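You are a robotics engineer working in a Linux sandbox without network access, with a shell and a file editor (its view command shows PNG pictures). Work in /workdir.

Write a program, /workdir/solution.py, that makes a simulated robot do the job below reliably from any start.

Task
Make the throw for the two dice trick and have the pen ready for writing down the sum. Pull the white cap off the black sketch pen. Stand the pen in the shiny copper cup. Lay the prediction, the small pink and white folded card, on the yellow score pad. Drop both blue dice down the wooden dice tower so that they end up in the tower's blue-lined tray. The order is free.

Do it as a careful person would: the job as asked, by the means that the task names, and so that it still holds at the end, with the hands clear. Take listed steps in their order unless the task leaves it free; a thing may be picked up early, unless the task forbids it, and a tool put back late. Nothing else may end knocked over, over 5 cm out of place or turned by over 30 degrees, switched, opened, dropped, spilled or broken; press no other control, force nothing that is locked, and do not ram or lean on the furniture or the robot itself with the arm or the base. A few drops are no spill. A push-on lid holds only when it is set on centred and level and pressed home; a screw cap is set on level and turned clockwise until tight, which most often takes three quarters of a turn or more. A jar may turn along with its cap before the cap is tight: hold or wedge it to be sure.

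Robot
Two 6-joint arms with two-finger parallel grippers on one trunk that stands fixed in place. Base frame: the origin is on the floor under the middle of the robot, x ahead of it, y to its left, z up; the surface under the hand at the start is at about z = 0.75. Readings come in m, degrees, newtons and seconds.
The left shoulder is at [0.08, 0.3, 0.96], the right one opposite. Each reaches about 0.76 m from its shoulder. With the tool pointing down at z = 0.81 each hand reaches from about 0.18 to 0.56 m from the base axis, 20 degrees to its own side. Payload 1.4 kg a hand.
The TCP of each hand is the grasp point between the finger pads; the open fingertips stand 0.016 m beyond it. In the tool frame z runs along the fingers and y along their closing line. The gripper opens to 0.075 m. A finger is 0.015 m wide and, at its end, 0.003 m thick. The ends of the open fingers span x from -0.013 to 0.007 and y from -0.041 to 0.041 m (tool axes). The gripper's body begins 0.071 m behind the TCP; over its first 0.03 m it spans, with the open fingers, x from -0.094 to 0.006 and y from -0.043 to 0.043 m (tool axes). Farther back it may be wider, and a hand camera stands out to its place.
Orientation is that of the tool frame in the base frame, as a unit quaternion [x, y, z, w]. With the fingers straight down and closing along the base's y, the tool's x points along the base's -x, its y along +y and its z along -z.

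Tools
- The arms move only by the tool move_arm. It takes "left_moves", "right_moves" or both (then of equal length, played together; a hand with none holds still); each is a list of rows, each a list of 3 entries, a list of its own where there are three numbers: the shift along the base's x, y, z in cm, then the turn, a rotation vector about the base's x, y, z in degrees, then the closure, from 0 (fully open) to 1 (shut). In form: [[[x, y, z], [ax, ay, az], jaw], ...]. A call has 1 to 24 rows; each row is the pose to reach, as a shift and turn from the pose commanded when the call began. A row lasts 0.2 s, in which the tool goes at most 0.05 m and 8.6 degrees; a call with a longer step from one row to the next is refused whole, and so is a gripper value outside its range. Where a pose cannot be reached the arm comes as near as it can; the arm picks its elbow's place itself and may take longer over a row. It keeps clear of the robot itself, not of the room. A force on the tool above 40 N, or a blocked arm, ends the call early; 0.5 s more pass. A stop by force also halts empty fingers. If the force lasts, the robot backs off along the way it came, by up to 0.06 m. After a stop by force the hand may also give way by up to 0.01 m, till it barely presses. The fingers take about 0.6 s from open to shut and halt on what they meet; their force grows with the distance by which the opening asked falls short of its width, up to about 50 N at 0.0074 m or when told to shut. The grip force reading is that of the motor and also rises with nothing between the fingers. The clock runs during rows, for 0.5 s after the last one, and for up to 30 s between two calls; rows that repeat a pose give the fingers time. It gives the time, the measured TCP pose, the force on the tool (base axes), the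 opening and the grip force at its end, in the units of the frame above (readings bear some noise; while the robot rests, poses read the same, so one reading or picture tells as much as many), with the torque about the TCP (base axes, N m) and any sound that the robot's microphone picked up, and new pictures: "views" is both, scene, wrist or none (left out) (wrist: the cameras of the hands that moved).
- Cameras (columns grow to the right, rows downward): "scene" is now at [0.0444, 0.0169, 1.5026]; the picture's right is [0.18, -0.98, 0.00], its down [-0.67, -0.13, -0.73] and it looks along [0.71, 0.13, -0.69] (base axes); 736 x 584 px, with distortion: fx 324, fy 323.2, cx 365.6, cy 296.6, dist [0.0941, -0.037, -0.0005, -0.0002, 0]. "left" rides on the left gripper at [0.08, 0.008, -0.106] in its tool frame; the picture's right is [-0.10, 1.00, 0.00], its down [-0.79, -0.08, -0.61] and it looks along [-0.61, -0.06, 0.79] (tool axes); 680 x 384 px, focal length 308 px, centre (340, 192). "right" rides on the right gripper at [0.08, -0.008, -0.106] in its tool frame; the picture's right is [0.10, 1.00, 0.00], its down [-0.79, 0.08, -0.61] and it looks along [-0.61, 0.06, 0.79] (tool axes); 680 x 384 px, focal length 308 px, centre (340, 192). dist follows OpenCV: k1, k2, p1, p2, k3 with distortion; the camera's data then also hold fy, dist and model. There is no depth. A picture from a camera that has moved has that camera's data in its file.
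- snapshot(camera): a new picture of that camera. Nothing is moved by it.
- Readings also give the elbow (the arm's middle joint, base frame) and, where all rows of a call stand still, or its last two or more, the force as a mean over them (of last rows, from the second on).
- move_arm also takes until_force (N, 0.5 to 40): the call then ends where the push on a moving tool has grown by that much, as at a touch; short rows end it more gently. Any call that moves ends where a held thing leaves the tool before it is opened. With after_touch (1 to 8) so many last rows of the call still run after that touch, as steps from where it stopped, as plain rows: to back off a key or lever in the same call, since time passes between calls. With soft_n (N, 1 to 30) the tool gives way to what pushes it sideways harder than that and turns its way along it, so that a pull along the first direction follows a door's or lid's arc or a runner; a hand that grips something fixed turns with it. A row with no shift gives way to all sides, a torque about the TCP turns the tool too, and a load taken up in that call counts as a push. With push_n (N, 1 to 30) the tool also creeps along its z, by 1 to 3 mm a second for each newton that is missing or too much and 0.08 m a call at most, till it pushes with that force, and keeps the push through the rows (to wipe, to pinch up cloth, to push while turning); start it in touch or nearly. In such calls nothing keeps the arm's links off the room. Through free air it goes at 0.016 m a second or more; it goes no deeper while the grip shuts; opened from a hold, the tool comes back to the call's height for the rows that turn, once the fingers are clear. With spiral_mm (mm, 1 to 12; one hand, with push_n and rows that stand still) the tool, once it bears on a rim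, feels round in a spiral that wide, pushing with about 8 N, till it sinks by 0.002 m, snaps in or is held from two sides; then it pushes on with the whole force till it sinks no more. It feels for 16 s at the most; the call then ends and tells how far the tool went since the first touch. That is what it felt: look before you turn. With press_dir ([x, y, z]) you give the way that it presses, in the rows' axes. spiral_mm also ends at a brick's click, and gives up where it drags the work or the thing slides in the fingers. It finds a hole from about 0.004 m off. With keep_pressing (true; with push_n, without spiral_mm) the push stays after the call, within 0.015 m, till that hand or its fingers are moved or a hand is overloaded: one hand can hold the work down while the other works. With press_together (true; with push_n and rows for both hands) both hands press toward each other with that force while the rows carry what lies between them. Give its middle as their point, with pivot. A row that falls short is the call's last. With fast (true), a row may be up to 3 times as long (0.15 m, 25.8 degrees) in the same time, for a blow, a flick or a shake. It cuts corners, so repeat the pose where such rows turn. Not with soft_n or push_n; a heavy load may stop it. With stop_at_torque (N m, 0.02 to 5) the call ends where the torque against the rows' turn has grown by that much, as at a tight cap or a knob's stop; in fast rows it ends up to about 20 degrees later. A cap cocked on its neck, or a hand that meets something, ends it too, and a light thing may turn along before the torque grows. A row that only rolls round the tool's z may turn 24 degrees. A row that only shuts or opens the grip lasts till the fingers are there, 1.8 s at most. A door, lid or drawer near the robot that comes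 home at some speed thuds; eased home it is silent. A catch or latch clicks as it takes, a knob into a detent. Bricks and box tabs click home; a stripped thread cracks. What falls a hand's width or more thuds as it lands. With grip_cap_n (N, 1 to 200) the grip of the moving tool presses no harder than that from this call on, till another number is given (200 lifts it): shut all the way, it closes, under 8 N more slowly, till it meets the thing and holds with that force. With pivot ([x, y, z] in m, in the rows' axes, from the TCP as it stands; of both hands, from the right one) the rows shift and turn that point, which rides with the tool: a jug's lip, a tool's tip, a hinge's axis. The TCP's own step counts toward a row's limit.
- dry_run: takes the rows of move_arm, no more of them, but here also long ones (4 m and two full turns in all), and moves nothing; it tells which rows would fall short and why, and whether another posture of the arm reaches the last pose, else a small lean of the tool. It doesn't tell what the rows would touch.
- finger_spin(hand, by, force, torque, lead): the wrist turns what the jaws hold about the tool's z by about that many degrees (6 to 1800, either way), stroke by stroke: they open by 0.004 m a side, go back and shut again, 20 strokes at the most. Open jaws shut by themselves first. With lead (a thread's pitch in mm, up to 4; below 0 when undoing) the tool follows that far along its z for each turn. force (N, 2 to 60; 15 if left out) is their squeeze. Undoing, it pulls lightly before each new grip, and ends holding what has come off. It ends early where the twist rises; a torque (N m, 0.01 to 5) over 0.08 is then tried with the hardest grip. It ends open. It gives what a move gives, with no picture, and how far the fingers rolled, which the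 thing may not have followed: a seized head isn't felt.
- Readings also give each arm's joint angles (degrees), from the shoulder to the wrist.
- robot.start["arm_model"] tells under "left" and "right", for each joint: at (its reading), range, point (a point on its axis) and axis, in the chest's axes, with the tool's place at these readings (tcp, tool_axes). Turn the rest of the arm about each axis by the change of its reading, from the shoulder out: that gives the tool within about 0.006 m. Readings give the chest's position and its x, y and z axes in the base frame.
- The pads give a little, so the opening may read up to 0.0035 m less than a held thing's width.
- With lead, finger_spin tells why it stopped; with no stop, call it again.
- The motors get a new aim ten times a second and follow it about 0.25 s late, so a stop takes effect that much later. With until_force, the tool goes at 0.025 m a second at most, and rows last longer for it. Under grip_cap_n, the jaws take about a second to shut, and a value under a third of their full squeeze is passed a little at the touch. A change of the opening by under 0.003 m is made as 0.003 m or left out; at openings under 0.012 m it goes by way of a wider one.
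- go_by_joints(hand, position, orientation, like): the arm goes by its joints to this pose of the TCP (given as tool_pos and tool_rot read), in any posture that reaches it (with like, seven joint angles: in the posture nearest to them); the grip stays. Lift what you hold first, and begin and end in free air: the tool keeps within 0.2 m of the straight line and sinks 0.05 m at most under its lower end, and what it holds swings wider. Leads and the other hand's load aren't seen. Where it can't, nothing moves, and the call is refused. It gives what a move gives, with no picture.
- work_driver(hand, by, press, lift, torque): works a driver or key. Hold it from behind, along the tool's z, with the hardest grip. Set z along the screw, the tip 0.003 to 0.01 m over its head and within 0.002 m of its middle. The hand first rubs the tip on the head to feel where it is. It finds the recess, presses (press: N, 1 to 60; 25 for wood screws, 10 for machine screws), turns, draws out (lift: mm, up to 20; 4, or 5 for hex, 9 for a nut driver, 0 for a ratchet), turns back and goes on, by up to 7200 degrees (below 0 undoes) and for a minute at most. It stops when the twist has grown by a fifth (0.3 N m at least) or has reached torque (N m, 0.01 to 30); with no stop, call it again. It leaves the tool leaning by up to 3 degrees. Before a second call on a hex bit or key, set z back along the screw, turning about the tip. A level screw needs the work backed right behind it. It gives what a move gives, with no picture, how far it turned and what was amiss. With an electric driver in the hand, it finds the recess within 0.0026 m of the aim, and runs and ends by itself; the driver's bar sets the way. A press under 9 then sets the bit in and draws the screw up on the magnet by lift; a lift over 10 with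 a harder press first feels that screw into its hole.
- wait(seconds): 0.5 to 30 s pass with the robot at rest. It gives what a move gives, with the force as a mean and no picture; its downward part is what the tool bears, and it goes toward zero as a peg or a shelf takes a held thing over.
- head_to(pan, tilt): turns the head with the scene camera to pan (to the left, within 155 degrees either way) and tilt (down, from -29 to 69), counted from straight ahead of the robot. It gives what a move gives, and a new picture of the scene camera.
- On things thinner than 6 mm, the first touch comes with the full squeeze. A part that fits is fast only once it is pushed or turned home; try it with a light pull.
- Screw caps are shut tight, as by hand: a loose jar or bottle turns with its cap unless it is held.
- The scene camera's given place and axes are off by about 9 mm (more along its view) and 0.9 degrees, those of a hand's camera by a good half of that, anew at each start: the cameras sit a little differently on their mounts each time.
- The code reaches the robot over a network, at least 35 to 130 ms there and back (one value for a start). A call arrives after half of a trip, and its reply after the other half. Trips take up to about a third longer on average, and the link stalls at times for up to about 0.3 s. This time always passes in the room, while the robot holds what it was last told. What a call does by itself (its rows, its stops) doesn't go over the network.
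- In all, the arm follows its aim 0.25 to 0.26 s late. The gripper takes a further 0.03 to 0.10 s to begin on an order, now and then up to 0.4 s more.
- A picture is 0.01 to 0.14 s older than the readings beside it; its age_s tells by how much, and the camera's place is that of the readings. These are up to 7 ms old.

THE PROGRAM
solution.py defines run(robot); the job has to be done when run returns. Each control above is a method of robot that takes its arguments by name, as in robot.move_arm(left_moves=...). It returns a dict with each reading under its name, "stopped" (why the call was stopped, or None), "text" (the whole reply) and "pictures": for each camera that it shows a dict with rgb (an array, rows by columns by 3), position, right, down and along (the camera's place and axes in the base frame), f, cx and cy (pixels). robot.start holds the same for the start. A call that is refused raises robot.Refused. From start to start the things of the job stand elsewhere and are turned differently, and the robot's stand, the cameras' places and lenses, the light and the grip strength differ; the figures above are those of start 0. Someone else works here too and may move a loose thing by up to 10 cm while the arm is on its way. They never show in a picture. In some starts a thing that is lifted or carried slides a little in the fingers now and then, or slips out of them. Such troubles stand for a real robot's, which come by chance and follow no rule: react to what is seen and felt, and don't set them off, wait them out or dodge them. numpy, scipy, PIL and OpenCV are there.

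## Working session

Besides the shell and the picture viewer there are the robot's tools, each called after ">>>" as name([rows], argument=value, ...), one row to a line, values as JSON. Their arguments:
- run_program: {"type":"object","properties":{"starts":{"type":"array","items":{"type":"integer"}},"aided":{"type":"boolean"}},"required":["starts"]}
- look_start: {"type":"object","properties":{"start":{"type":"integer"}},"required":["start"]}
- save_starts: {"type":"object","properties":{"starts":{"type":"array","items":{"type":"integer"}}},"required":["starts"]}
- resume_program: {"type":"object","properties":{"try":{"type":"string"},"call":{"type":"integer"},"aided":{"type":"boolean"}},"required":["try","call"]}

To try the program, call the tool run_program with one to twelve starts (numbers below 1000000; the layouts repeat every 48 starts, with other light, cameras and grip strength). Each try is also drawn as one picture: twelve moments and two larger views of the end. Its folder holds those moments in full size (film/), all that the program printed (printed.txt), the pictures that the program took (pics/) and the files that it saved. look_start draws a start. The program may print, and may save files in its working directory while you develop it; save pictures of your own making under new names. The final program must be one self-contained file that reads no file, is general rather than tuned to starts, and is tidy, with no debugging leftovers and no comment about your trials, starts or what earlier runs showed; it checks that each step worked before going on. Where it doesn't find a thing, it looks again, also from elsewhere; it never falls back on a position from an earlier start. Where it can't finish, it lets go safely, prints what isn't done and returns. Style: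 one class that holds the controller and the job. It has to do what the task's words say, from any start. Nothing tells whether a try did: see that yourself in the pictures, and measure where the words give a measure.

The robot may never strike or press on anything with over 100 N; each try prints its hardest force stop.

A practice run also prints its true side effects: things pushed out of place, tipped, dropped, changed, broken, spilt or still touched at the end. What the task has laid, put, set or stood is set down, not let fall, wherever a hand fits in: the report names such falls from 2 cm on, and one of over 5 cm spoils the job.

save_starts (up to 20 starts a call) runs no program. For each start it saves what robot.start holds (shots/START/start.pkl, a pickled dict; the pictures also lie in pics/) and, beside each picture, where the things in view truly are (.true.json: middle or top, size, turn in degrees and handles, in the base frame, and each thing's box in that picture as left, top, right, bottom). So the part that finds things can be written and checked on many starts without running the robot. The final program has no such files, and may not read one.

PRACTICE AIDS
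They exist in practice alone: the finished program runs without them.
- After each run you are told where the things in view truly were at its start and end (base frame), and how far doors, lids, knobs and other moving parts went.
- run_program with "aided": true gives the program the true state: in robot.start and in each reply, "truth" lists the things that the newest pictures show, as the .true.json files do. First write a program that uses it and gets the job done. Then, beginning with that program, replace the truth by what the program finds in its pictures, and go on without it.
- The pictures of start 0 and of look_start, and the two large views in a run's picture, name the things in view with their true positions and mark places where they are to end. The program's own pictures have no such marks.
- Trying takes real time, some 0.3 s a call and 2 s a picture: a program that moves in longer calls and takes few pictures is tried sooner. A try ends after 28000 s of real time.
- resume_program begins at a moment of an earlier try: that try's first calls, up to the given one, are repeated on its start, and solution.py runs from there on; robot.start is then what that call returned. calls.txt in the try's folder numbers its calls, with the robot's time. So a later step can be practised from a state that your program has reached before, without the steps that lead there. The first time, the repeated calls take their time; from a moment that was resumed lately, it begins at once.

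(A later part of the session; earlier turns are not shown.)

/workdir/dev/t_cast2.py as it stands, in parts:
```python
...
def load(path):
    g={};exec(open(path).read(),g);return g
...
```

>>> run_program(starts=[45,46,47,38409,38410,38411,38412,38413,38414,38415])

```text
start 45: the program ran to its end; ended at 368 s after 149 calls; force stops 0; side effects: none; picture: runs/063_start45/film.png
truly, at the start (base frame, m): black sketch pen middle [0.283, 0.346, 0.755], turned -40.0 degrees; score pad middle [0.494, 0.526, 0.754], turned 111.0 degrees; blue die middle [0.359, 0.23, 0.759], turned 95.0 degrees; dice tower middle [0.748, 0.266, 0.865], turned -117.0 degrees; pen cap middle [0.24, 0.383, 0.755], turned -40.0 degrees; conjuring cup middle [0.168, 0.527, 0.79], turned 24.0 degrees; playing card middle [0.665, 0.617, 0.771], turned -38.0 degrees; playing card middle [0.665, 0.617, 0.77], turned -38.0 degrees; playing card middle [0.665, 0.617, 0.769], turned -38.0 degrees; playing card middle [0.665, 0.617, 0.771], turned -38.0 degrees; playing card middle [0.665, 0.617, 0.769], turned -38.0 degrees; playing card middle [0.664, 0.617, 0.768], turned -38.0 degrees; playing card middle [0.664, 0.617, 0.765], turned -38.0 degrees; playing card middle [0.665, 0.617, 0.766], turned -38.0 degrees; playing card middle [0.664, 0.617, 0.766], turned -38.0 degrees; playing card middle [0.664, 0.617, 0.763], turned -38.0 degrees
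truly, at the end (base frame, m): black sketch pen middle [0.283, 0.346, 0.755], turned -40.0 degrees; copper cup top [0.168, 0.527, 0.754], turned 24.0 degrees; folded card middle [0.51, 0.541, 0.758], turned -5.0 degrees; score pad middle [0.494, 0.526, 0.754], turned 111.0 degrees; blue die middle [0.72, 0.285, 0.765], turned 149.0 degrees; dice tower middle [0.748, 0.266, 0.865], turned -117.0 degrees; blue die middle [0.682, 0.262, 0.765], turned -48.0 degrees; conjuring cup middle [0.168, 0.527, 0.79], turned 24.0 degrees; pen cap middle [0.24, 0.383, 0.755], turned -40.0 degrees; folded card leaf middle [0.509, 0.534, 0.772], turned to 1.1 degrees (shut -50.0, open 120.0)
truly, parts that move: dice drawer slides from 0 (shut) to 300 (open) mm: 0 at the start, 0 to 0 on the way, 0 at the end; folded card leaf turns from -50 (shut) to 120 (open) degrees: 0.3 at the start, 0.3 to 1.7 on the way, 1.1 at the end; paper drawer slides from 0 (shut) to 300 (open) mm: 0 at the start, 0 to 0 on the way, 0 at the end; card box tongue turns from 0 (shut) to 95 (open) degrees: -7 at the start, -7 to -7 on the way, -7 at the end; card box flap turns from 0 (shut) to 90 (open) degrees: 37 at the start, 37 to 37 on the way, 37 at the end; card box right tab turns from 90 (shut) to 95 (open) degrees: 80 at the start, 80 to 80 on the way, 80 at the end
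Setback: the cup is nowhere to be seen
Setback: the cup is nowhere to be seen
Done: both dice down the tower, into its tray
Done: the tower in its place
Done: the card on the pad
NOT done: the cap off the pen and the pen in the cup

start 46: the program ran to its end; ended at 601 s after 227 calls; force stops 0; side effects: none; picture: runs/063_start46/film.png
truly, at the start (base frame, m): black sketch pen middle [0.395, 0.044, 0.755], turned -85.0 degrees; folded card middle [0.473, 0.348, 0.75], turned 84.0 degrees; score pad middle [0.633, 0.193, 0.754], turned 25.0 degrees; blue die middle [0.548, -0.083, 0.759], turned 92.0 degrees; dice tower middle [0.645, -0.314, 0.865], turned 136.0 degrees; blue die middle [0.634, -0.1, 0.759], turned 68.0 degrees; conjuring cup middle [0.307, 0.252, 0.79], turned -23.0 degrees; folded card leaf middle [0.48, 0.347, 0.764], turned to 0.3 degrees (shut -50.0, open 120.0); pen cap middle [0.39, 0.101, 0.755], turned -85.0 degrees; dice drawer middle [0.479, 0.5, 0.643], slid to 0.0 (shut 0.0, open 0.3); white die middle [0.585, 0.595, 0.758], turned -40.0 degrees; white die middle [0.55, 0.65, 0.758], turned -78.0 degrees; dice tray middle [0.395, 0.685, 0.769], turned -88.0 degrees; white die middle [0.615, 0.65, 0.758], turned -110.0 degrees
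truly, at the end (base frame, m): black sketch pen middle [0.306, 0.255, 0.818], turned -118.0 degrees; folded card middle [0.641, 0.199, 0.758], turned -16.0 degrees; score pad middle [0.633, 0.193, 0.754], turned 25.0 degrees; blue die middle [0.721, -0.227, 0.765], turned 129.0 degrees; dice tower middle [0.639, -0.302, 0.865], turned 136.0 degrees; blue die middle [0.686, -0.231, 0.765], turned -9.0 degrees; dice tray middle [0.395, 0.685, 0.769], turned -88.0 degrees; conjuring cup middle [0.307, 0.252, 0.79], turned -23.0 degrees; paper drawer middle [0.479, -0.6, 0.643], slid to 0.0 (shut 0.0, open 0.3)
truly, parts that move: folded card leaf turns from -50 (shut) to 120 (open) degrees: 0.3 at the start, 0.3 to 3.5 on the way, 0.9 at the end; dice drawer slides from 0 (shut) to 300 (open) mm: 0 at the start, 0 to 0 on the way, 0 at the end; paper drawer slides from 0 (shut) to 300 (open) mm: 0 at the start, 0 to 0 on the way, 0 at the end; card box tongue turns from 0 (shut) to 95 (open) degrees: -7 at the start, -7 to -7 on the way, -7 at the end; card box right tab turns from 90 (shut) to 95 (open) degrees: 80 at the start, 80 to 80 on the way, 80 at the end; card box flap turns from 0 (shut) to 90 (open) degrees: 37 at the start, 37 to 37 on the way, 37 at the end; number nine tile turns from 0 (shut) to 118 (open) degrees: -0 at the start, -0 to -0 on the way, -0 at the end; number eight tile turns from 0 (shut) to 118 (open) degrees: -0 at the start, -0 to -0 on the way, -0 at the end
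Done: both dice down the tower, into its tray
Done: the tower in its place
Done: the card on the pad
Done: the cap off the pen and the pen in the cup

start 47: the program ran to its end; ended at 719 s after 259 calls; force stops 0; side effects: none; picture: runs/063_start47/film.png
truly, at the start (base frame, m): black sketch pen middle [0.445, 0.094, 0.755], turned -85.0 degrees; copper cup top [0.362, 0.22, 0.754], turned 177.0 degrees; folded card middle [0.521, 0.348, 0.75], turned -138.0 degrees; score pad middle [0.622, 0.247, 0.754], turned 19.0 degrees; blue die middle [0.549, 0.073, 0.759], turned -48.0 degrees; dice tower middle [0.695, -0.261, 0.865], turned 109.0 degrees; blue die middle [0.727, -0.006, 0.759], turned 121.0 degrees; conjuring cup middle [0.362, 0.22, 0.79], turned 177.0 degrees; folded card leaf middle [0.516, 0.354, 0.764], turned to 0.3 degrees (shut -50.0, open 120.0); pen cap middle [0.44, 0.151, 0.755], turned -85.0 degrees; paper drawer middle [0.529, -0.55, 0.643], slid to 0.0 (shut 0.0, open 0.3); dice drawer middle [0.529, 0.55, 0.643], slid to 0.0 (shut 0.0, open 0.3); white die middle [0.635, 0.645, 0.758], turned -40.0 degrees
truly, at the end (base frame, m): black sketch pen middle [0.376, 0.2, 0.814], turned 98.0 degrees; folded card middle [0.621, 0.225, 0.758], turned 162.0 degrees; score pad middle [0.622, 0.247, 0.754], turned 19.0 degrees; blue die middle [0.81, -0.233, 0.765], turned -178.0 degrees; dice tower middle [0.69, -0.245, 0.865], turned 111.0 degrees; blue die middle [0.75, -0.224, 0.765], turned 25.0 degrees; dice tray middle [0.445, 0.735, 0.769], turned -88.0 degrees; conjuring cup middle [0.362, 0.22, 0.79], turned 177.0 degrees
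truly, parts that move: folded card leaf turns from -50 (shut) to 120 (open) degrees: 0.3 at the start, 0.3 to 2.6 on the way, 0.7 at the end; paper drawer slides from 0 (shut) to 300 (open) mm: 0 at the start, 0 to 0 on the way, 0 at the end; dice drawer slides from 0 (shut) to 300 (open) mm: 0 at the start, 0 to 0 on the way, 0 at the end; card box tongue turns from 0 (shut) to 95 (open) degrees: -7 at the start, -7 to -7 on the way, -7 at the end; card box flap turns from 0 (shut) to 90 (open) degrees: 37 at the start, 37 to 37 on the way, 37 at the end; number nine tile turns from 0 (shut) to 118 (open) degrees: -0 at the start, -0 to -0 on the way, -0 at the end; card box right tab turns from 90 (shut) to 95 (open) degrees: 80 at the start, 80 to 80 on the way, 80 at the end
Done: both dice down the tower, into its tray
Done: the tower in its place
Done: the card on the pad
Done: the cap off the pen and the pen in the cup

start 38409: the program ran to its end; ended at 509 s after 195 calls; force stops 0; side effects: none; picture: runs/063_start38409/film.png
truly, at the start (base frame, m): black sketch pen middle [0.345, 0.144, 0.755], turned -85.0 degrees; folded card middle [0.457, 0.293, 0.75], turned -50.0 degrees; score pad middle [0.654, 0.107, 0.754], turned 137.0 degrees; blue die middle [0.459, 0.159, 0.759], turned 101.0 degrees; dice tower middle [0.503, -0.29, 0.865], turned -136.0 degrees; blue die middle [0.502, 0.05, 0.759], turned -105.0 degrees; folded card leaf middle [0.452, 0.289, 0.764], turned to 0.3 degrees (shut -50.0, open 120.0); conjuring cup middle [0.301, 0.359, 0.79], turned 77.0 degrees; pen cap middle [0.34, 0.201, 0.755], turned -85.0 degrees; paper drawer middle [0.429, -0.5, 0.643], slid to 0.0 (shut 0.0, open 0.3)
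truly, at the end (base frame, m): black sketch pen middle [0.299, 0.36, 0.818], turned -103.0 degrees; folded card middle [0.664, 0.128, 0.758], turned 1.0 degrees; score pad middle [0.654, 0.107, 0.754], turned 137.0 degrees; blue die middle [0.419, -0.214, 0.765], turned -11.0 degrees; dice tower middle [0.503, -0.29, 0.865], turned -137.0 degrees; blue die middle [0.498, -0.302, 0.765], turned -71.0 degrees; conjuring cup middle [0.301, 0.359, 0.79], turned 77.0 degrees; dice tray middle [0.345, 0.785, 0.769], turned -88.0 degrees; dice drawer middle [0.429, 0.6, 0.643], slid to 0.0 (shut 0.0, open 0.3); coin middle [0.46, -0.75, 0.751], turned -90.0 degrees; white die middle [0.5, 0.75, 0.758], turned -78.0 degrees; paper drawer middle [0.429, -0.5, 0.643], slid to 0.0 (shut 0.0, open 0.3); coin middle [0.485, -0.722, 0.751], turned -10.0 degrees; white die middle [0.535, 0.695, 0.758], turned -40.0 degrees
truly, parts that move: folded card leaf turns from -50 (shut) to 120 (open) degrees: 0.3 at the start, -1.1 to 4.3 on the way, 0.8 at the end; paper drawer slides from 0 (shut) to 300 (open) mm: 0 at the start, 0 to 0 on the way, 0 at the end; dice drawer slides from 0 (shut) to 300 (open) mm: 0 at the start, 0 to 0 on the way, 0 at the end; card box tongue turns from 0 (shut) to 95 (open) degrees: -7 at the start, -7 to -7 on the way, -7 at the end; card box flap turns from 0 (shut) to 90 (open) degrees: 37 at the start, 37 to 37 on the way, 37 at the end; card box right tab turns from 90 (shut) to 95 (open) degrees: 80 at the start, 80 to 80 on the way, 80 at the end; dice cage turns from 0 (shut) to 180 (open) degrees: 0 at the start, 0 to 0 on the way, 0 at the end; number nine tile turns from 0 (shut) to 118 (open) degrees: -0 at the start, -0 to -0 on the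 way, -0 at the end
Setback: the card has been moved
Done: both dice down the tower, into its tray
Done: the tower in its place
Done: the card on the pad
Done: the cap off the pen and the pen in the cup

start 38410: the program ran to its end; ended at 464 s after 174 calls; force stops 0; side effects: none; picture: runs/063_start38410/film.png
truly, at the start (base frame, m): black sketch pen middle [0.345, 0.094, 0.755], turned -85.0 degrees; folded card middle [0.496, 0.291, 0.75], turned -71.0 degrees; score pad middle [0.538, 0.067, 0.754], turned -72.0 degrees; blue die middle [0.398, -0.063, 0.759], turned -93.0 degrees; dice tower middle [0.513, -0.266, 0.865], turned -128.0 degrees; blue die middle [0.657, 0.02, 0.759], turned 118.0 degrees; conjuring cup middle [0.304, 0.322, 0.79], turned 8.0 degrees; folded card leaf middle [0.489, 0.289, 0.764], turned to 0.3 degrees (shut -50.0, open 120.0); pen cap middle [0.34, 0.151, 0.755], turned -85.0 degrees; paper drawer middle [0.429, -0.55, 0.643], slid to 0.0 (shut 0.0, open 0.3); dice drawer middle [0.429, 0.55, 0.643], slid to 0.0 (shut 0.0, open 0.3); white die middle [0.535, 0.645, 0.758], turned -40.0 degrees; card box tongue middle [0.794, -0.236, 0.769], turned to -7.0 degrees (shut 0.0, open 95.0); card box flap middle [0.793, -0.235, 0.758], turned to 37.0 degrees (shut 0.0, open 90.0); card box middle [0.824, -0.277, 0.76], turned -144.0 degrees
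truly, at the end (base frame, m): black sketch pen middle [0.302, 0.325, 0.818], turned -119.0 degrees; folded card middle [0.535, 0.077, 0.758], turned -5.0 degrees; score pad middle [0.538, 0.067, 0.754], turned -72.0 degrees; blue die middle [0.444, -0.253, 0.765], turned 132.0 degrees; dice tower middle [0.513, -0.266, 0.865], turned -128.0 degrees; blue die middle [0.414, -0.214, 0.765], turned 100.0 degrees; conjuring cup middle [0.304, 0.322, 0.79], turned 8.0 degrees; dice tray middle [0.345, 0.735, 0.769], turned -88.0 degrees; dice drawer middle [0.429, 0.55, 0.643], slid to 0.0 (shut 0.0, open 0.3); paper drawer middle [0.429, -0.55, 0.643], slid to 0.0 (shut 0.0, open 0.3); white die middle [0.5, 0.7, 0.758], turned -78.0 degrees; white die middle [0.535, 0.645, 0.758], turned -40.0 degrees; coin middle [0.46, -0.8, 0.751], turned -90.0 degrees; coin middle [0.485, -0.772, 0.751], turned -10.0 degrees
truly, parts that move: folded card leaf turns from -50 (shut) to 120 (open) degrees: 0.3 at the start, 0.3 to 3.9 on the way, 0.9 at the end; paper drawer slides from 0 (shut) to 300 (open) mm: 0 at the start, 0 to 0 on the way, 0 at the end; dice drawer slides from 0 (shut) to 300 (open) mm: 0 at the start, 0 to 0 on the way, 0 at the end; card box tongue turns from 0 (shut) to 95 (open) degrees: -7 at the start, -7 to -7 on the way, -7 at the end; card box flap turns from 0 (shut) to 90 (open) degrees: 37 at the start, 37 to 37 on the way, 37 at the end; number nine tile turns from 0 (shut) to 118 (open) degrees: -0 at the start, -0 to -0 on the way, -0 at the end; number eight tile turns from 0 (shut) to 118 (open) degrees: -0 at the start, -0 to -0 on the way, -0 at the end
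Done: both dice down the tower, into its tray
Done: the tower in its place
Done: the card on the pad
Done: the cap off the pen and the pen in the cup

start 38411: the program ran to its end; ended at 582 s after 221 calls; force stops 0; side effects: none; picture: runs/063_start38411/film.png
truly, at the start (base frame, m): black sketch pen middle [0.345, 0.044, 0.755], turned -85.0 degrees; copper cup top [0.41, 0.1, 0.754], turned 176.0 degrees; folded card middle [0.423, 0.283, 0.75], turned -63.0 degrees; score pad middle [0.651, 0.063, 0.754], turned -142.0 degrees; blue die middle [0.364, -0.079, 0.759], turned 113.0 degrees; dice tower middle [0.543, -0.385, 0.865], turned 133.0 degrees; blue die middle [0.585, -0.125, 0.759], turned -180.0 degrees; folded card leaf middle [0.416, 0.28, 0.764], turned to 0.3 degrees (shut -50.0, open 120.0); conjuring cup middle [0.41, 0.1, 0.79], turned 176.0 degrees; pen cap middle [0.34, 0.101, 0.755], turned -85.0 degrees; dice drawer middle [0.429, 0.5, 0.643], slid to 0.0 (shut 0.0, open 0.3); white die middle [0.535, 0.595, 0.758], turned -40.0 degrees; paper drawer middle [0.429, -0.6, 0.643], slid to 0.0 (shut 0.0, open 0.3); dice tray middle [0.345, 0.685, 0.769], turned -88.0 degrees; white die middle [0.565, 0.65, 0.758], turned -110.0 degrees; card box tongue middle [0.794, -0.286, 0.769], turned to -7.0 degrees (shut 0.0, open 95.0)
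truly, at the end (base frame, m): black sketch pen middle [0.411, 0.108, 0.818], turned 79.0 degrees; folded card middle [0.644, 0.081, 0.758], turned -10.0 degrees; score pad middle [0.651, 0.063, 0.754], turned -142.0 degrees; blue die middle [0.607, -0.3, 0.765], turned 56.0 degrees; dice tower middle [0.54, -0.371, 0.865], turned 135.0 degrees; blue die middle [0.549, -0.322, 0.765], turned -149.0 degrees; dice tray middle [0.345, 0.685, 0.769], turned -88.0 degrees; white die middle [0.5, 0.65, 0.758], turned -78.0 degrees; paper drawer middle [0.429, -0.6, 0.643], slid to 0.0 (shut 0.0, open 0.3); dice drawer middle [0.429, 0.5, 0.643], slid to 0.0 (shut 0.0, open 0.3); white die middle [0.535, 0.595, 0.758], turned -40.0 degrees
truly, parts that move: folded card leaf turns from -50 (shut) to 120 (open) degrees: 0.3 at the start, 0.2 to 4.9 on the way, 0.2 at the end; dice drawer slides from 0 (shut) to 300 (open) mm: 0 at the start, 0 to 0 on the way, 0 at the end; paper drawer slides from 0 (shut) to 300 (open) mm: 0 at the start, 0 to 0 on the way, 0 at the end; card box tongue turns from 0 (shut) to 95 (open) degrees: -7 at the start, -7 to -7 on the way, -7 at the end; card box flap turns from 0 (shut) to 90 (open) degrees: 37 at the start, 37 to 37 on the way, 37 at the end; card box right tab turns from 90 (shut) to 95 (open) degrees: 80 at the start, 80 to 80 on the way, 80 at the end; number nine tile turns from 0 (shut) to 118 (open) degrees: -0 at the start, -0 to -0 on the way, -0 at the end; number eight tile turns from 0 (shut) to 118 (open) degrees: -0 at the start, -0 to -0 on the way, -0 at the end
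Done: both dice down the tower, into its tray
Done: the tower in its place
Done: the card on the pad
Done: the cap off the pen and the pen in the cup

start 38412: the program ran to its end; ended at 497 s after 189 calls; force stops 0; side effects: none; picture: runs/063_start38412/film.png
truly, at the start (base frame, m): black sketch pen middle [0.345, 0.094, 0.755], turned -85.0 degrees; folded card middle [0.378, 0.356, 0.75], turned 126.0 degrees; score pad middle [0.549, 0.103, 0.754], turned -80.0 degrees; blue die middle [0.458, -0.128, 0.759], turned -160.0 degrees; dice tower middle [0.467, -0.302, 0.865], turned -60.0 degrees; blue die middle [0.642, -0.134, 0.759], turned -80.0 degrees; folded card leaf middle [0.384, 0.361, 0.764], turned to 0.3 degrees (shut -50.0, open 120.0); conjuring cup middle [0.309, 0.246, 0.79], turned 50.0 degrees; pen cap middle [0.34, 0.151, 0.755], turned -85.0 degrees; dice drawer middle [0.429, 0.55, 0.643], slid to 0.0 (shut 0.0, open 0.3); paper drawer middle [0.429, -0.55, 0.643], slid to 0.0 (shut 0.0, open 0.3); white die middle [0.535, 0.645, 0.758], turned -40.0 degrees
truly, at the end (base frame, m): black sketch pen middle [0.295, 0.226, 0.815], turned -122.0 degrees; copper cup top [0.309, 0.246, 0.754], turned 50.0 degrees; folded card middle [0.529, 0.097, 0.758], turned 102.0 degrees; score pad middle [0.549, 0.103, 0.754], turned -80.0 degrees; blue die middle [0.389, -0.389, 0.765], turned 91.0 degrees; dice tower middle [0.467, -0.302, 0.865], turned -60.0 degrees; blue die middle [0.41, -0.368, 0.765], turned 146.0 degrees; dice tray middle [0.345, 0.735, 0.769], turned -88.0 degrees; conjuring cup middle [0.309, 0.246, 0.79], turned 50.0 degrees; paper drawer middle [0.429, -0.55, 0.643], slid to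 0.0 (shut 0.0, open 0.3); dice drawer middle [0.429, 0.55, 0.643], slid to 0.0 (shut 0.0, open 0.3); white die middle [0.5, 0.7, 0.758], turned -78.0 degrees; white die middle [0.535, 0.645, 0.758], turned -40.0 degrees
truly, parts that move: folded card leaf turns from -50 (shut) to 120 (open) degrees: 0.3 at the start, -0.8 to 0.7 on the way, 0.6 at the end; dice drawer slides from 0 (shut) to 300 (open) mm: 0 at the start, 0 to 0 on the way, 0 at the end; paper drawer slides from 0 (shut) to 300 (open) mm: 0 at the start, 0 to 0 on the way, 0 at the end; card box tongue turns from 0 (shut) to 95 (open) degrees: -7 at the start, -7 to -7 on the way, -7 at the end; card box flap turns from 0 (shut) to 90 (open) degrees: 37 at the start, 37 to 37 on the way, 37 at the end; card box right tab turns from 90 (shut) to 95 (open) degrees: 80 at the start, 80 to 80 on the way, 80 at the end
Done: both dice down the tower, into its tray
Done: the tower in its place
Done: the card on the pad
Done: the cap off the pen and the pen in the cup

start 38413: the program ran to its end; ended at 520 s after 200 calls; force stops 0; side effects: none; picture: runs/063_start38413/film.png
truly, at the start (base frame, m): black sketch pen middle [0.445, 0.044, 0.755], turned -85.0 degrees; copper cup top [0.359, 0.101, 0.754], turned -54.0 degrees; folded card middle [0.571, 0.172, 0.75], turned -60.0 degrees; score pad middle [0.659, 0.034, 0.754], turned 6.0 degrees; blue die middle [0.599, -0.084, 0.759], turned 133.0 degrees; dice tower middle [0.615, -0.374, 0.865], turned -155.0 degrees; blue die middle [0.761, -0.121, 0.759], turned -137.0 degrees; conjuring cup middle [0.359, 0.101, 0.79], turned -54.0 degrees; pen cap middle [0.44, 0.101, 0.755], turned -85.0 degrees; folded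 card leaf middle [0.564, 0.168, 0.764], turned to 0.3 degrees (shut -50.0, open 120.0); dice drawer middle [0.529, 0.5, 0.643], slid to 0.0 (shut 0.0, open 0.3); white die middle [0.635, 0.595, 0.758], turned -40.0 degrees; paper drawer middle [0.529, -0.6, 0.643], slid to 0.0 (shut 0.0, open 0.3); dice tray middle [0.445, 0.685, 0.769], turned -88.0 degrees; white die middle [0.6, 0.65, 0.758], turned -78.0 degrees
truly, at the end (base frame, m): black sketch pen middle [0.343, 0.085, 0.813], turned -137.0 degrees; copper cup top [0.359, 0.101, 0.754], turned -54.0 degrees; folded card middle [0.671, 0.037, 0.758], turned 0.0 degrees; score pad middle [0.659, 0.034, 0.754], turned 6.0 degrees; blue die middle [0.588, -0.287, 0.765], turned 162.0 degrees; dice tower middle [0.615, -0.374, 0.865], turned -155.0 degrees; blue die middle [0.551, -0.308, 0.765], turned 35.0 degrees; dice tray middle [0.445, 0.685, 0.769], turned -88.0 degrees
truly, parts that move: folded card leaf turns from -50 (shut) to 120 (open) degrees: 0.3 at the start, 0.3 to 12.4 on the way, 0.9 at the end; dice drawer slides from 0 (shut) to 300 (open) mm: 0 at the start, 0 to 0 on the way, 0 at the end; paper drawer slides from 0 (shut) to 300 (open) mm: 0 at the start, 0 to 0 on the way, 0 at the end; card box tongue turns from 0 (shut) to 95 (open) degrees: -7 at the start, -7 to -7 on the way, -7 at the end; card box flap turns from 0 (shut) to 90 (open) degrees: 37 at the start, 37 to 37 on the way, 37 at the end; card box right tab turns from 90 (shut) to 95 (open) degrees: 80 at the start, 80 to 80 on the way, 80 at the end; dice cage turns from 0 (shut) to 180 (open) degrees: 0 at the start, 0 to 0 on the way, 0 at the end; number nine tile turns from 0 (shut) to 118 (open) degrees: -0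 at the start, -0 to -0 on the way, -0 at the end
Done: both dice down the tower, into its tray
Done: the tower in its place
Done: the card on the pad
Done: the cap off the pen and the pen in the cup

start 38414: the program ran to its end; ended at 482 s after 187 calls; force stops 0; side effects: none; picture: runs/063_start38414/film.png
truly, at the start (base frame, m): black sketch pen middle [0.395, 0.144, 0.755], turned -85.0 degrees; copper cup top [0.397, 0.401, 0.754], turned 20.0 degrees; folded card middle [0.483, 0.341, 0.75], turned 178.0 degrees; score pad middle [0.602, 0.087, 0.754], turned -97.0 degrees; blue die middle [0.47, 0.052, 0.759], turned -29.0 degrees; dice tower middle [0.635, -0.225, 0.865], turned -177.0 degrees; blue die middle [0.549, -0.046, 0.759], turned -157.0 degrees; conjuring cup middle [0.397, 0.401, 0.79], turned 20.0 degrees; folded card leaf middle [0.484, 0.349, 0.764], turned to 0.3 degrees (shut -50.0, open 120.0); pen cap middle [0.39, 0.201, 0.755], turned -85.0 degrees; paper drawer middle [0.479, -0.5, 0.643], slid to 0.0 (shut 0.0, open 0.3); dice drawer middle [0.479, 0.6, 0.643], slid to 0.0 (shut 0.0, open 0.3)
truly, at the end (base frame, m): black sketch pen middle [0.383, 0.38, 0.815], turned -102.0 degrees; copper cup top [0.397, 0.401, 0.754], turned 20.0 degrees; folded card middle [0.588, 0.076, 0.758], turned 129.0 degrees; score pad middle [0.602, 0.087, 0.754], turned -97.0 degrees; blue die middle [0.641, -0.168, 0.765], turned -44.0 degrees; dice tower middle [0.635, -0.225, 0.865], turned -177.0 degrees; blue die middle [0.666, -0.246, 0.765], turned 129.0 degrees; conjuring cup middle [0.397, 0.401, 0.79], turned 20.0 degrees; dice tray middle [0.395, 0.785, 0.769], turned -88.0 degrees
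truly, parts that move: folded card leaf turns from -50 (shut) to 120 (open) degrees: 0.3 at the start, 0.3 to 11.6 on the way, 1 at the end; paper drawer slides from 0 (shut) to 300 (open) mm: 0 at the start, 0 to 0 on the way, 0 at the end; dice drawer slides from 0 (shut) to 300 (open) mm: 0 at the start, 0 to 0 on the way, 0 at the end; card box tongue turns from 0 (shut) to 95 (open) degrees: -7 at the start, -7 to -7 on the way, -7 at the end; card box flap turns from 0 (shut) to 90 (open) degrees: 37 at the start, 37 to 37 on the way, 37 at the end; number nine tile turns from 0 (shut) to 118 (open) degrees: -0 at the start, -0 to -0 on the way, -0 at the end; card box right tab turns from 90 (shut) to 95 (open) degrees: 80 at the start, 80 to 80 on the way, 80 at the end
Done: both dice down the tower, into its tray
Done: the tower in its place
Done: the card on the pad
Done: the cap off the pen and the pen in the cup

start 38415: the program ran to its end; ended at 456 s after 185 calls; force stops 0; side effects: none; picture: runs/063_start38415/film.png
truly, at the start (base frame, m): black sketch pen middle [0.345, 0.144, 0.755], turned -85.0 degrees; folded card middle [0.471, 0.293, 0.75], turned 10.0 degrees; score pad middle [0.56, 0.19, 0.754], turned 168.0 degrees; blue die middle [0.408, 0.068, 0.759], turned 110.0 degrees; dice tower middle [0.629, -0.072, 0.865], turned -9.0 degrees; blue die middle [0.515, 0.074, 0.759], turned -120.0 degrees; conjuring cup middle [0.306, 0.332, 0.79], turned 46.0 degrees; folded card leaf middle [0.472, 0.286, 0.764], turned to 0.3 degrees (shut -50.0, open 120.0); pen cap middle [0.34, 0.201, 0.755], turned -85.0 degrees; paper drawer middle [0.429, -0.5, 0.643], slid to 0.0 (shut 0.0, open 0.3); card box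 right tab middle [0.774, -0.206, 0.76], turned to 80.0 degrees (shut 90.0, open 95.0); card box tongue middle [0.794, -0.186, 0.769], turned to -7.0 degrees (shut 0.0, open 95.0)
truly, at the end (base frame, m): black sketch pen middle [0.303, 0.334, 0.818], turned -123.0 degrees; folded card middle [0.57, 0.213, 0.758], turned -3.0 degrees; score pad middle [0.56, 0.19, 0.754], turned 168.0 degrees; blue die middle [0.593, -0.128, 0.765], turned -18.0 degrees; dice tower middle [0.629, -0.072, 0.865], turned -9.0 degrees; blue die middle [0.617, -0.111, 0.765], turned -54.0 degrees; conjuring cup middle [0.306, 0.332, 0.79], turned 46.0 degrees; dice tray middle [0.345, 0.785, 0.769], turned -88.0 degrees; coin middle [0.46, -0.75, 0.751], turned -90.0 degrees; dice drawer middle [0.429, 0.6, 0.643], slid to 0.0 (shut 0.0, open 0.3); paper drawer middle [0.429, -0.5, 0.643], slid to 0.0 (shut 0.0, open 0.3); coin middle [0.485, -0.722, 0.751], turned -10.0 degrees; coin middle [0.472, -0.782, 0.751], turned -50.0 degrees; white die middle [0.5, 0.75, 0.758], turned -78.0 degrees; white die middle [0.535, 0.695, 0.758], turned -40.0 degrees
truly, parts that move: folded card leaf turns from -50 (shut) to 120 (open) degrees: 0.3 at the start, 0.3 to 2.3 on the way, 0.7 at the end; paper drawer slides from 0 (shut) to 300 (open) mm: 0 at the start, 0 to 0 on the way, 0 at the end; card box right tab turns from 90 (shut) to 95 (open) degrees: 80 at the start, 80 to 80 on the way, 80 at the end; card box tongue turns from 0 (shut) to 95 (open) degrees: -7 at the start, -7 to -7 on the way, -7 at the end; dice drawer slides from 0 (shut) to 300 (open) mm: 0 at the start, 0 to 0 on the way, 0 at the end; card box flap turns from 0 (shut) to 90 (open) degrees: 37 at the start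, 37 to 37 on the way, 37 at the end; dice cage turns from 0 (shut) to 180 (open) degrees: 0 at the start, 0 to 0 on the way, 0 at the end
Done: both dice down the tower, into its tray
Done: the tower in its place
Done: the card on the pad
Done: the cap off the pen and the pen in the cup
```

```bash
cd /workdir; cp solution.py /tmp/solution_tidy4.py; cp solution.py /workdir/dev/solution_tidy4.py; cp -r src /tmp/src_bak10; ls src; ls runs/063_start45/pics | grep png | tr '\n' ' '; cat runs/063_start45/calls.txt | head -20; ls shots | tr '\n' ' '; cat dev/ed.py; cat dev/rec.py; cat dev/exp8.py
```

```text
a_head.py
b_geom.py
c_vision.py
d_things.py
e_core.py
f_motion.py
g_skills.py
z_run.py
000_left.png 000_right.png 000_scene.png 004_scene.png 005_scene.png 008_left.png 010_left.png 015_right.png 017_right.png 020_scene.png 023_left.png 024_scene.png 028_left.png 029_scene.png 034_left.png 035_scene.png 041_left.png 043_scene.png 050_left.png 051_scene.png 060_scene.png 063_left.png 064_scene.png 067_left.png 068_scene.png 071_left.png 072_scene.png 078_left.png 079_scene.png 085_left.png 086_scene.png 094_scene.png 097_left.png 098_scene.png 101_left.png 102_scene.png 105_left.png 106_scene.png 111_left.png 113_scene.png 118_left.png 119_scene.png 124_scene.png 127_left.png 129_left.png 131_left.png 133_left.png 137_right.png 139_right.png 141_right.png 144_right.png 149_scene.png 151_left.png 153_left.png 156_left.png 158_left.png 161_right.png 164_right.png 166_right.png 168_right.png 173_scene.png 1 4.2 s move_arm
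2 8.4 s move_arm
3 10.0 s head_to
4 11.3 s snapshot
5 28.0 s move_arm
6 29.0 s move_arm
7 32.0 s move_arm
8 33.0 s move_arm
9 39.3 s move_arm
10 44.7 s move_arm
11 45.6 s move_arm
12 48.6 s move_arm
13 49.5 s move_arm
14 55.7 s move_arm
15 55.7 s snapshot
16 71.5 s move_arm
17 72.4 s move_arm
18 73.1 s snapshot
19 76.7 s move_arm
20 79.0 s move_arm
0 1 10 100 101 102 103 104 105 106 107 108 109 11 110 111 112 113 114 115 12 13 14 144 145 146 147 148 149 15 150 151 152 153 154 155 156 157 158 159 16 160 161 162 163 17 18 19 2 20 21 22 23 24 25 26 27 28 29 3 30 31 32 33 34 35 36 37 38 39 4 40 41 42 43 44 48 49 5 50 51 52 53 54 55 56 57 58 59 6 60 61 62 63 64 65 66 67 7 8 9 96 97 98 99 def sub(f,a,b,n=1):
    s=open(f).read(); assert s.count(a)>=1,(f,a); open(f,'w').write(s.replace(a,b,n))
def swap(f,a,b,new):
    s=open(f).read();i=s.index(a);j=s.index(b,i+1) if b else len(s);open(f,'w').write(s[:i]+new+s[j:])
A,B,C,D,E,F,G=['/workdir/src/'+x for x in 'a_head.py b_geom.py c_vision.py d_things.py e_core.py f_motion.py g_skills.py'.split()]


import pickle, sys, time, json, traceback
np.set_printoptions(precision=4, suppress=True, linewidth=200)
class Rec:
    """dev: records all calls"""
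    def __init__(s, robot):
        s._r = robot; s.wall = []; s.start = robot.start; s.Refused = robot.Refused; s.log = [('start', {}, robot.start)]
    def __getattr__(s, n):
        f = getattr(s._r, n)
        def g(**k):
            t0 = time.time()
            try: r = f(**k)
            except s._r.Refused as e:
                s.log.append((n, k, {'refused': str(e)})); raise
            s.log.append((n, k, r)); s.wall.append((t0, time.time())); return r
        return g
    def save(s): pickle.dump(s.wall, open('wall.pkl', 'wb')); pickle.dump(s.log, open('log.pkl', 'wb')); pickle.dump(s.__dict__.get('views'), open('views.pkl', 'wb'))
def start_no():
    import os
    return int(os.getcwd().split('start')[-1].split('_')[0])
def instrument(d, robot, F):
    """dev: traces methods, and keeps the calibrated views"""
    import functools
    depth = [0]; robot.views = []
    def short(x):
        if isinstance(x, dict) and 'lens' in x: return f"view{x.get('call')}" + ''
        if isinstance(x, tuple) and len(x) == 2 and isinstance(x[1], np.ndarray) and x[1].shape == (3, 3):
            z = x[1][:, 2]
            return f"{(x[0]*1e3).round().astype(int).tolist()}" + (f"h{heading_of(x[1][:, 0]):.0f}" if z[2] > .99 else f"h{heading_of(x[1][:, 1])-90:.0f}t{np.degrees(np.arccos(np.clip(-z[2], -1, 1))):.0f}")
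        if isinstance(x, (list, tuple)): return '[' + ','.join(map(short, x)) + ']' if len(x) < 4 else f'[{len(x)}]'
        if isinstance(x, np.ndarray): return str(x.round(3).tolist())
        if isinstance(x, float): return f'{x:.4g}'
        return '' if callable(x) or isinstance(x, range) else str(x)
    def wrapm(n):
        f = getattr(d, n)
        @functools.wraps(f)
        def g(*a, **k):
            c0 = len(robot.log); t0 = time.process_time(); depth[0] += 1
            if n in BIG: F.write(' '*depth[0] + f"> {n} {' '.join(map(short, a))} #{c0}\n")
            try: r = f(*a, **k)
            finally: depth[0] -= 1
            ex = ''
            if n in ('hand_view', 'look_ahead') and r:
                r['call'] = len(robot.log)-1 if d.reading is not robot.start else 0
                robot.views.append(dict(call=r['call'], cam=a[0] if a else 'scene', at=r['at'], axes=r['axes'], top=int(round(2*robot.log[-1][2]['pictures']['scene']['cy']-r['lens'][1,2])) if not a else 0, nrows=len(r['valid']), valid=np.packbits(r['valid'] > 0), places=dict(d.places), held=dict(d.held), poses={h: d.pose(h) for h in HANDS}))
                if n == 'look_ahead': return r
                ex = f"play {d.play[a[0]].round(1).tolist()}"
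            if n == 'locate': ex = (short(d.places[a[0]]) if a[0] in d.places else '-') + (f" q={likeness(a[0], d.places[a[0]], d.without_others(a[0], a[1])):.2f}" if a[0] in d.places and a[1] else '')
            if n in ('glide', 'travel'): ex = f"err {((d.pose(a[0])[0]-a[1][0])*1e3).round(1).tolist()} F {d.reading[a[0]+'_force']}"
            if n not in BIG: F.write(' '*depth[0] + f" {n} {' '.join(map(short, a))} -> {short(r) if r is not None else ''} {ex} #{len(robot.log)-1} {time.process_time()-t0:.1f}s\n"); F.flush()
            return r
        setattr(d, n, g)
    BIG = [n for n in 'survey slide_tower put_tower_back let_go inspect pick_up close_on release set_down shift bring_to rake drop_die throw_die lay_card stand_pen pull_cap hold_out come_over take_from_right clear_up need search find_pen'.split() if hasattr(d, n)]
    att = d.attempt
    def attempt(action):
        def g():
            try: action()
            except Exception as e: F.write(f'TROUBLE {e} #{len(robot.log)-1}\n'); raise
        return att(g)
    d.attempt = attempt
    for n in BIG + [n for n in 'hand_view look_ahead locate glide travel grip plan_pick better_place plan_guard plan_drop plan_meeting dice_in_tray refit_held share_covered standing_likeness'.split() if hasattr(d, n)]: wrapm(n)
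    d.parts = {k: tuple(getattr(d, f.__name__) for f in v) for k, v in d.parts.items()}
def run(robot):
    robot = Rec(robot); LOGF = open('dev.txt', 'w')
    d = DiceTrick(robot); instrument(d, robot, LOGF)
    try:
        d.run()
        LOGF.write('FINAL LOOKS\n')
        for n, p, t in (('tower', TRAY_SPOTS, d.dice_in_tray), ('pad', [PAD_HEIGHT*UP], d.share_covered), ('cup', [CUP_HEIGHT*UP], d.standing_likeness)):
            d.confirm(n, p, None, lambda v: v is not None and (t(v) is not None))
        for h in HANDS: d.park(h)
    except Exception:
        LOGF.write(traceback.format_exc()); print(traceback.format_exc()[-300:])
    finally:
        robot.save(); LOGF.close()
```

View /workdir/runs/063_start45/film.png

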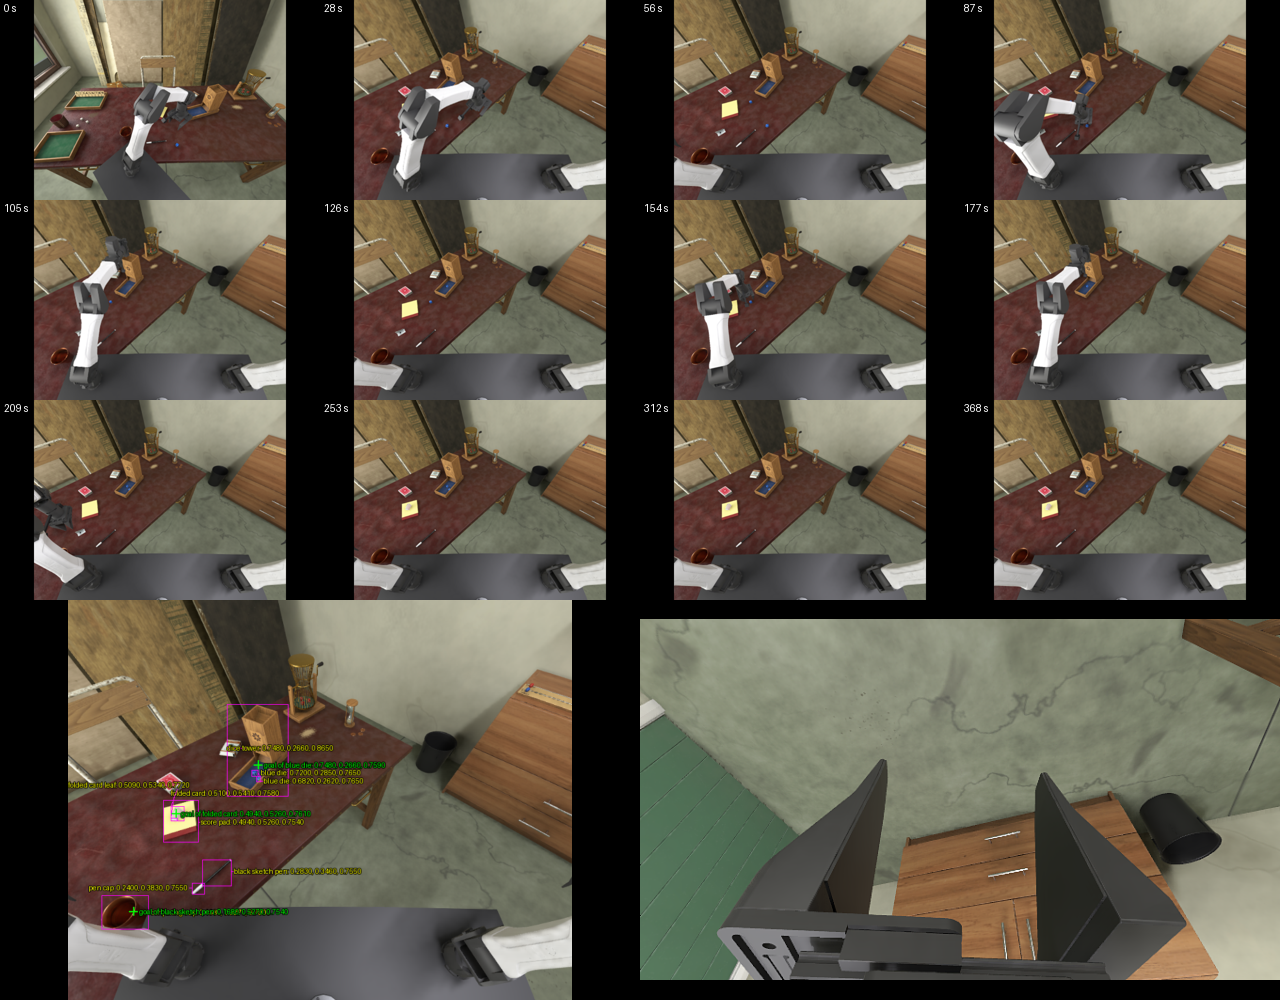

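```bash
cd /workdir; python3 - <<'E'
import pickle,json,glob
for s in range(45):
    st=pickle.load(open(f'shots/{s}/start.pkl','rb'))
    k=[k for k in st if 'head' in k]
    t=json.load(open(glob.glob(f'shots/{s}/**/*scene.true.json',recursive=True)[0]))
    if s==0: print(k, str(t)[:600])
    L=t if isinstance(t,list) else t.get('things',t)
    pen=[x for x in L if x.get('name')=='black sketch pen']
    print(s,st[k[0]],pen and (pen[0].get('middle'),pen[0].get('turn')),end=' | ')
E
echo; cat runs/063_start45/pics/000_scene.json; ls dev
```

```text
['head pan, tilt'] {'time_s': 0.0, 'things': [{'name': 'black sketch pen', 'centre': [0.445, 0.144, 0.755], 'size': [0.008, 0.008, 0.128], 'yaw': -85.0, 'tilt': 90, 'foot_top_z': [0.75, 0.759], 'box': [327, 395, 368, 403]}, {'name': 'copper cup', 'top': [0.396, 0.354, 0.754], 'size': [0.033, 0.033], 'yaw': -2.0}, {'name': 'folded card', 'centre': [0.582, 0.338, 0.75], 'size': [0.044, 0.029, 0.001], 'yaw': 8.0, 'tilt': 0, 'foot_top_z': [0.75, 0.751], 'box': [282, 342, 286, 351]}, {'name': 'score pad', 'centre': [0.733, 0.208, 0.754], 'size': [0.105, 0.148, 0.008], 'yaw': -98.0, 'tilt': 0, 'foot_top_z': [0.75, 0.7
0 [10.6, 43.4] (None, None) | 1 [5.0, 42.0] (None, None) | 2 [3.1, 55.8] (None, None) | 3 [-15.0, 48.5] (None, None) | 4 [-8.3, 54.4] (None, None) | 5 [-19.7, 52.9] (None, None) | 6 [-12.1, 53.3] (None, None) | 7 [22.9, 55.3] (None, None) | 8 [-5.6, 50.6] (None, None) | 9 [-8.6, 56.8] (None, None) | 10 [2.0, 46.7] (None, None) | 11 [-16.2, 57.6] (None, None) | 12 [-11.1, 60.2] (None, None) | 13 [-4.7, 51.5] (None, None) | 14 [5.6, 56.8] (None, None) | 15 [3.3, 57.9] (None, None) | 16 [-2.0, 57.1] (None, None) | 17 [-9.5, 52.5] (None, None) | 18 [5.8, 44.3] (None, None) | 19 [-7.1, 53.7] (None, None) | 20 [-3.3, 56.8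] (None, None) | 21 [-4.2, 47.4] (None, None) | 22 [-4.9, 45.9] (None, None) | 23 [-7.7, 51.7] (None, None) | 24 [-6.5, 58.0] (None, None) | 25 [5.1, 60.3] (None, None) | 26 [-13.7, 54.0] (None, None) | 27 [-2.6, 50.7] (None, None) | 28 [-8.8, 48.1] (None, None) | 29 [0.4, 52.6] (None, None) | 30 [-3.6, 45.6] (None, None) | 31 [-10.1, 44.1] (None, None) | 32 [-4.4, 47.4] (None, None) | 33 [-2.1, 44.4] (None, None) | 34 [3.8, 50.3] (None, None) | 35 [-5.2, 49.1] (None, None) | 36 [4.2, 47.1] (None, None) | 37 [-6.6, 53.2] (None, None) | 38 [-11.2, 52.2] (None, None) | 39 [5.0, 54.5] (None, None) | 40 [10.8, 55.3] (None, None) | 41 [-4.8, 50.9] (None, None) | 42 [-9.5, 50.6] (None, None) | 43 [-6.0, 53.7] (None, None) | 44 [-16.1, 50.6] (None, None) | 
{"position": [0.0201, 0.0626, 1.5012], "right": [0.6877, -0.726, 0.0], "down": [-0.5068, -0.48, -0.7161], "along": [0.5199, 0.4924, -0.698], "f": 329.7, "cx": 365.6, "cy": 296.6, "fy": 328.8, "dist": [0.0941, -0.037, -0.0005, -0.0002, 0], "model": "radial", "age_s": 0.051}__pycache__
build.sh
c_cup.py
camerr.py
dsim.py
dsim2.py
dsim3.py
ed.py
ends.py
exp1.py
exp10.py
exp11.py
exp12.py
exp13.py
exp14.py
exp15.py
exp16.py
exp17.py
exp18.py
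exp19.py
exp2.py
exp20.py
exp3.py
exp4.py
exp5.py
exp6.py
exp7.py
exp8.py
exp9.py
exp_base.py
featt.py
fing.pkl
fing0.py
fit0.py
fit1.py
kin.py
lg.sh
load.py
mk.sh
mock.py
mon.sh
mont.py
pm.py
reach.py
rec.py
reg0.py
solution_tidy4.py
sum.sh
summ.py
t_back.py
t_body.py
t_body2.py
t_body3.py
t_card.py
t_card2.py
t_card5.py
t_card6.py
t_cast.py
t_cast2.py
t_clut.py
t_count.py
t_count2.py
t_count3.py
t_count4.py
t_count5.py
t_count6.py
t_count7.py
t_crop.py
t_cup.py
t_d2.py
t_droop.py
t_droop2.py
t_droop3.py
t_drop.py
t_esc.py
t_esc2.py
t_esc3.py
t_esc4.py
t_find.py
t_fing.py
t_g10.py
t_g4.py
t_g5.py
t_g6.py
t_g7.py
t_g8.py
t_g9.py
t_mem.py
t_move.py
t_move2.py
t_pad.py
t_plan.py
t_rod.py
t_see.py
t_see2.py
t_shield.py
t_shield2.py
t_shield3.py
t_slide.py
t_sup.py
t_surv.py
t_thin.py
t_thin0.py
t_thin2.py
util.py
v.py
```

>>> save_starts(starts=[45,93,141,189])

```text
shots/45: start.pkl, pics/000_scene.true.json, pics/000_right.true.json, pics/000_left.true.json
shots/93: start.pkl, pics/000_scene.true.json, pics/000_right.true.json, pics/000_left.true.json
shots/141: start.pkl, pics/000_scene.true.json, pics/000_right.true.json, pics/000_left.true.json
shots/189: start.pkl, pics/000_scene.true.json, pics/000_right.true.json, pics/000_left.true.json
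```

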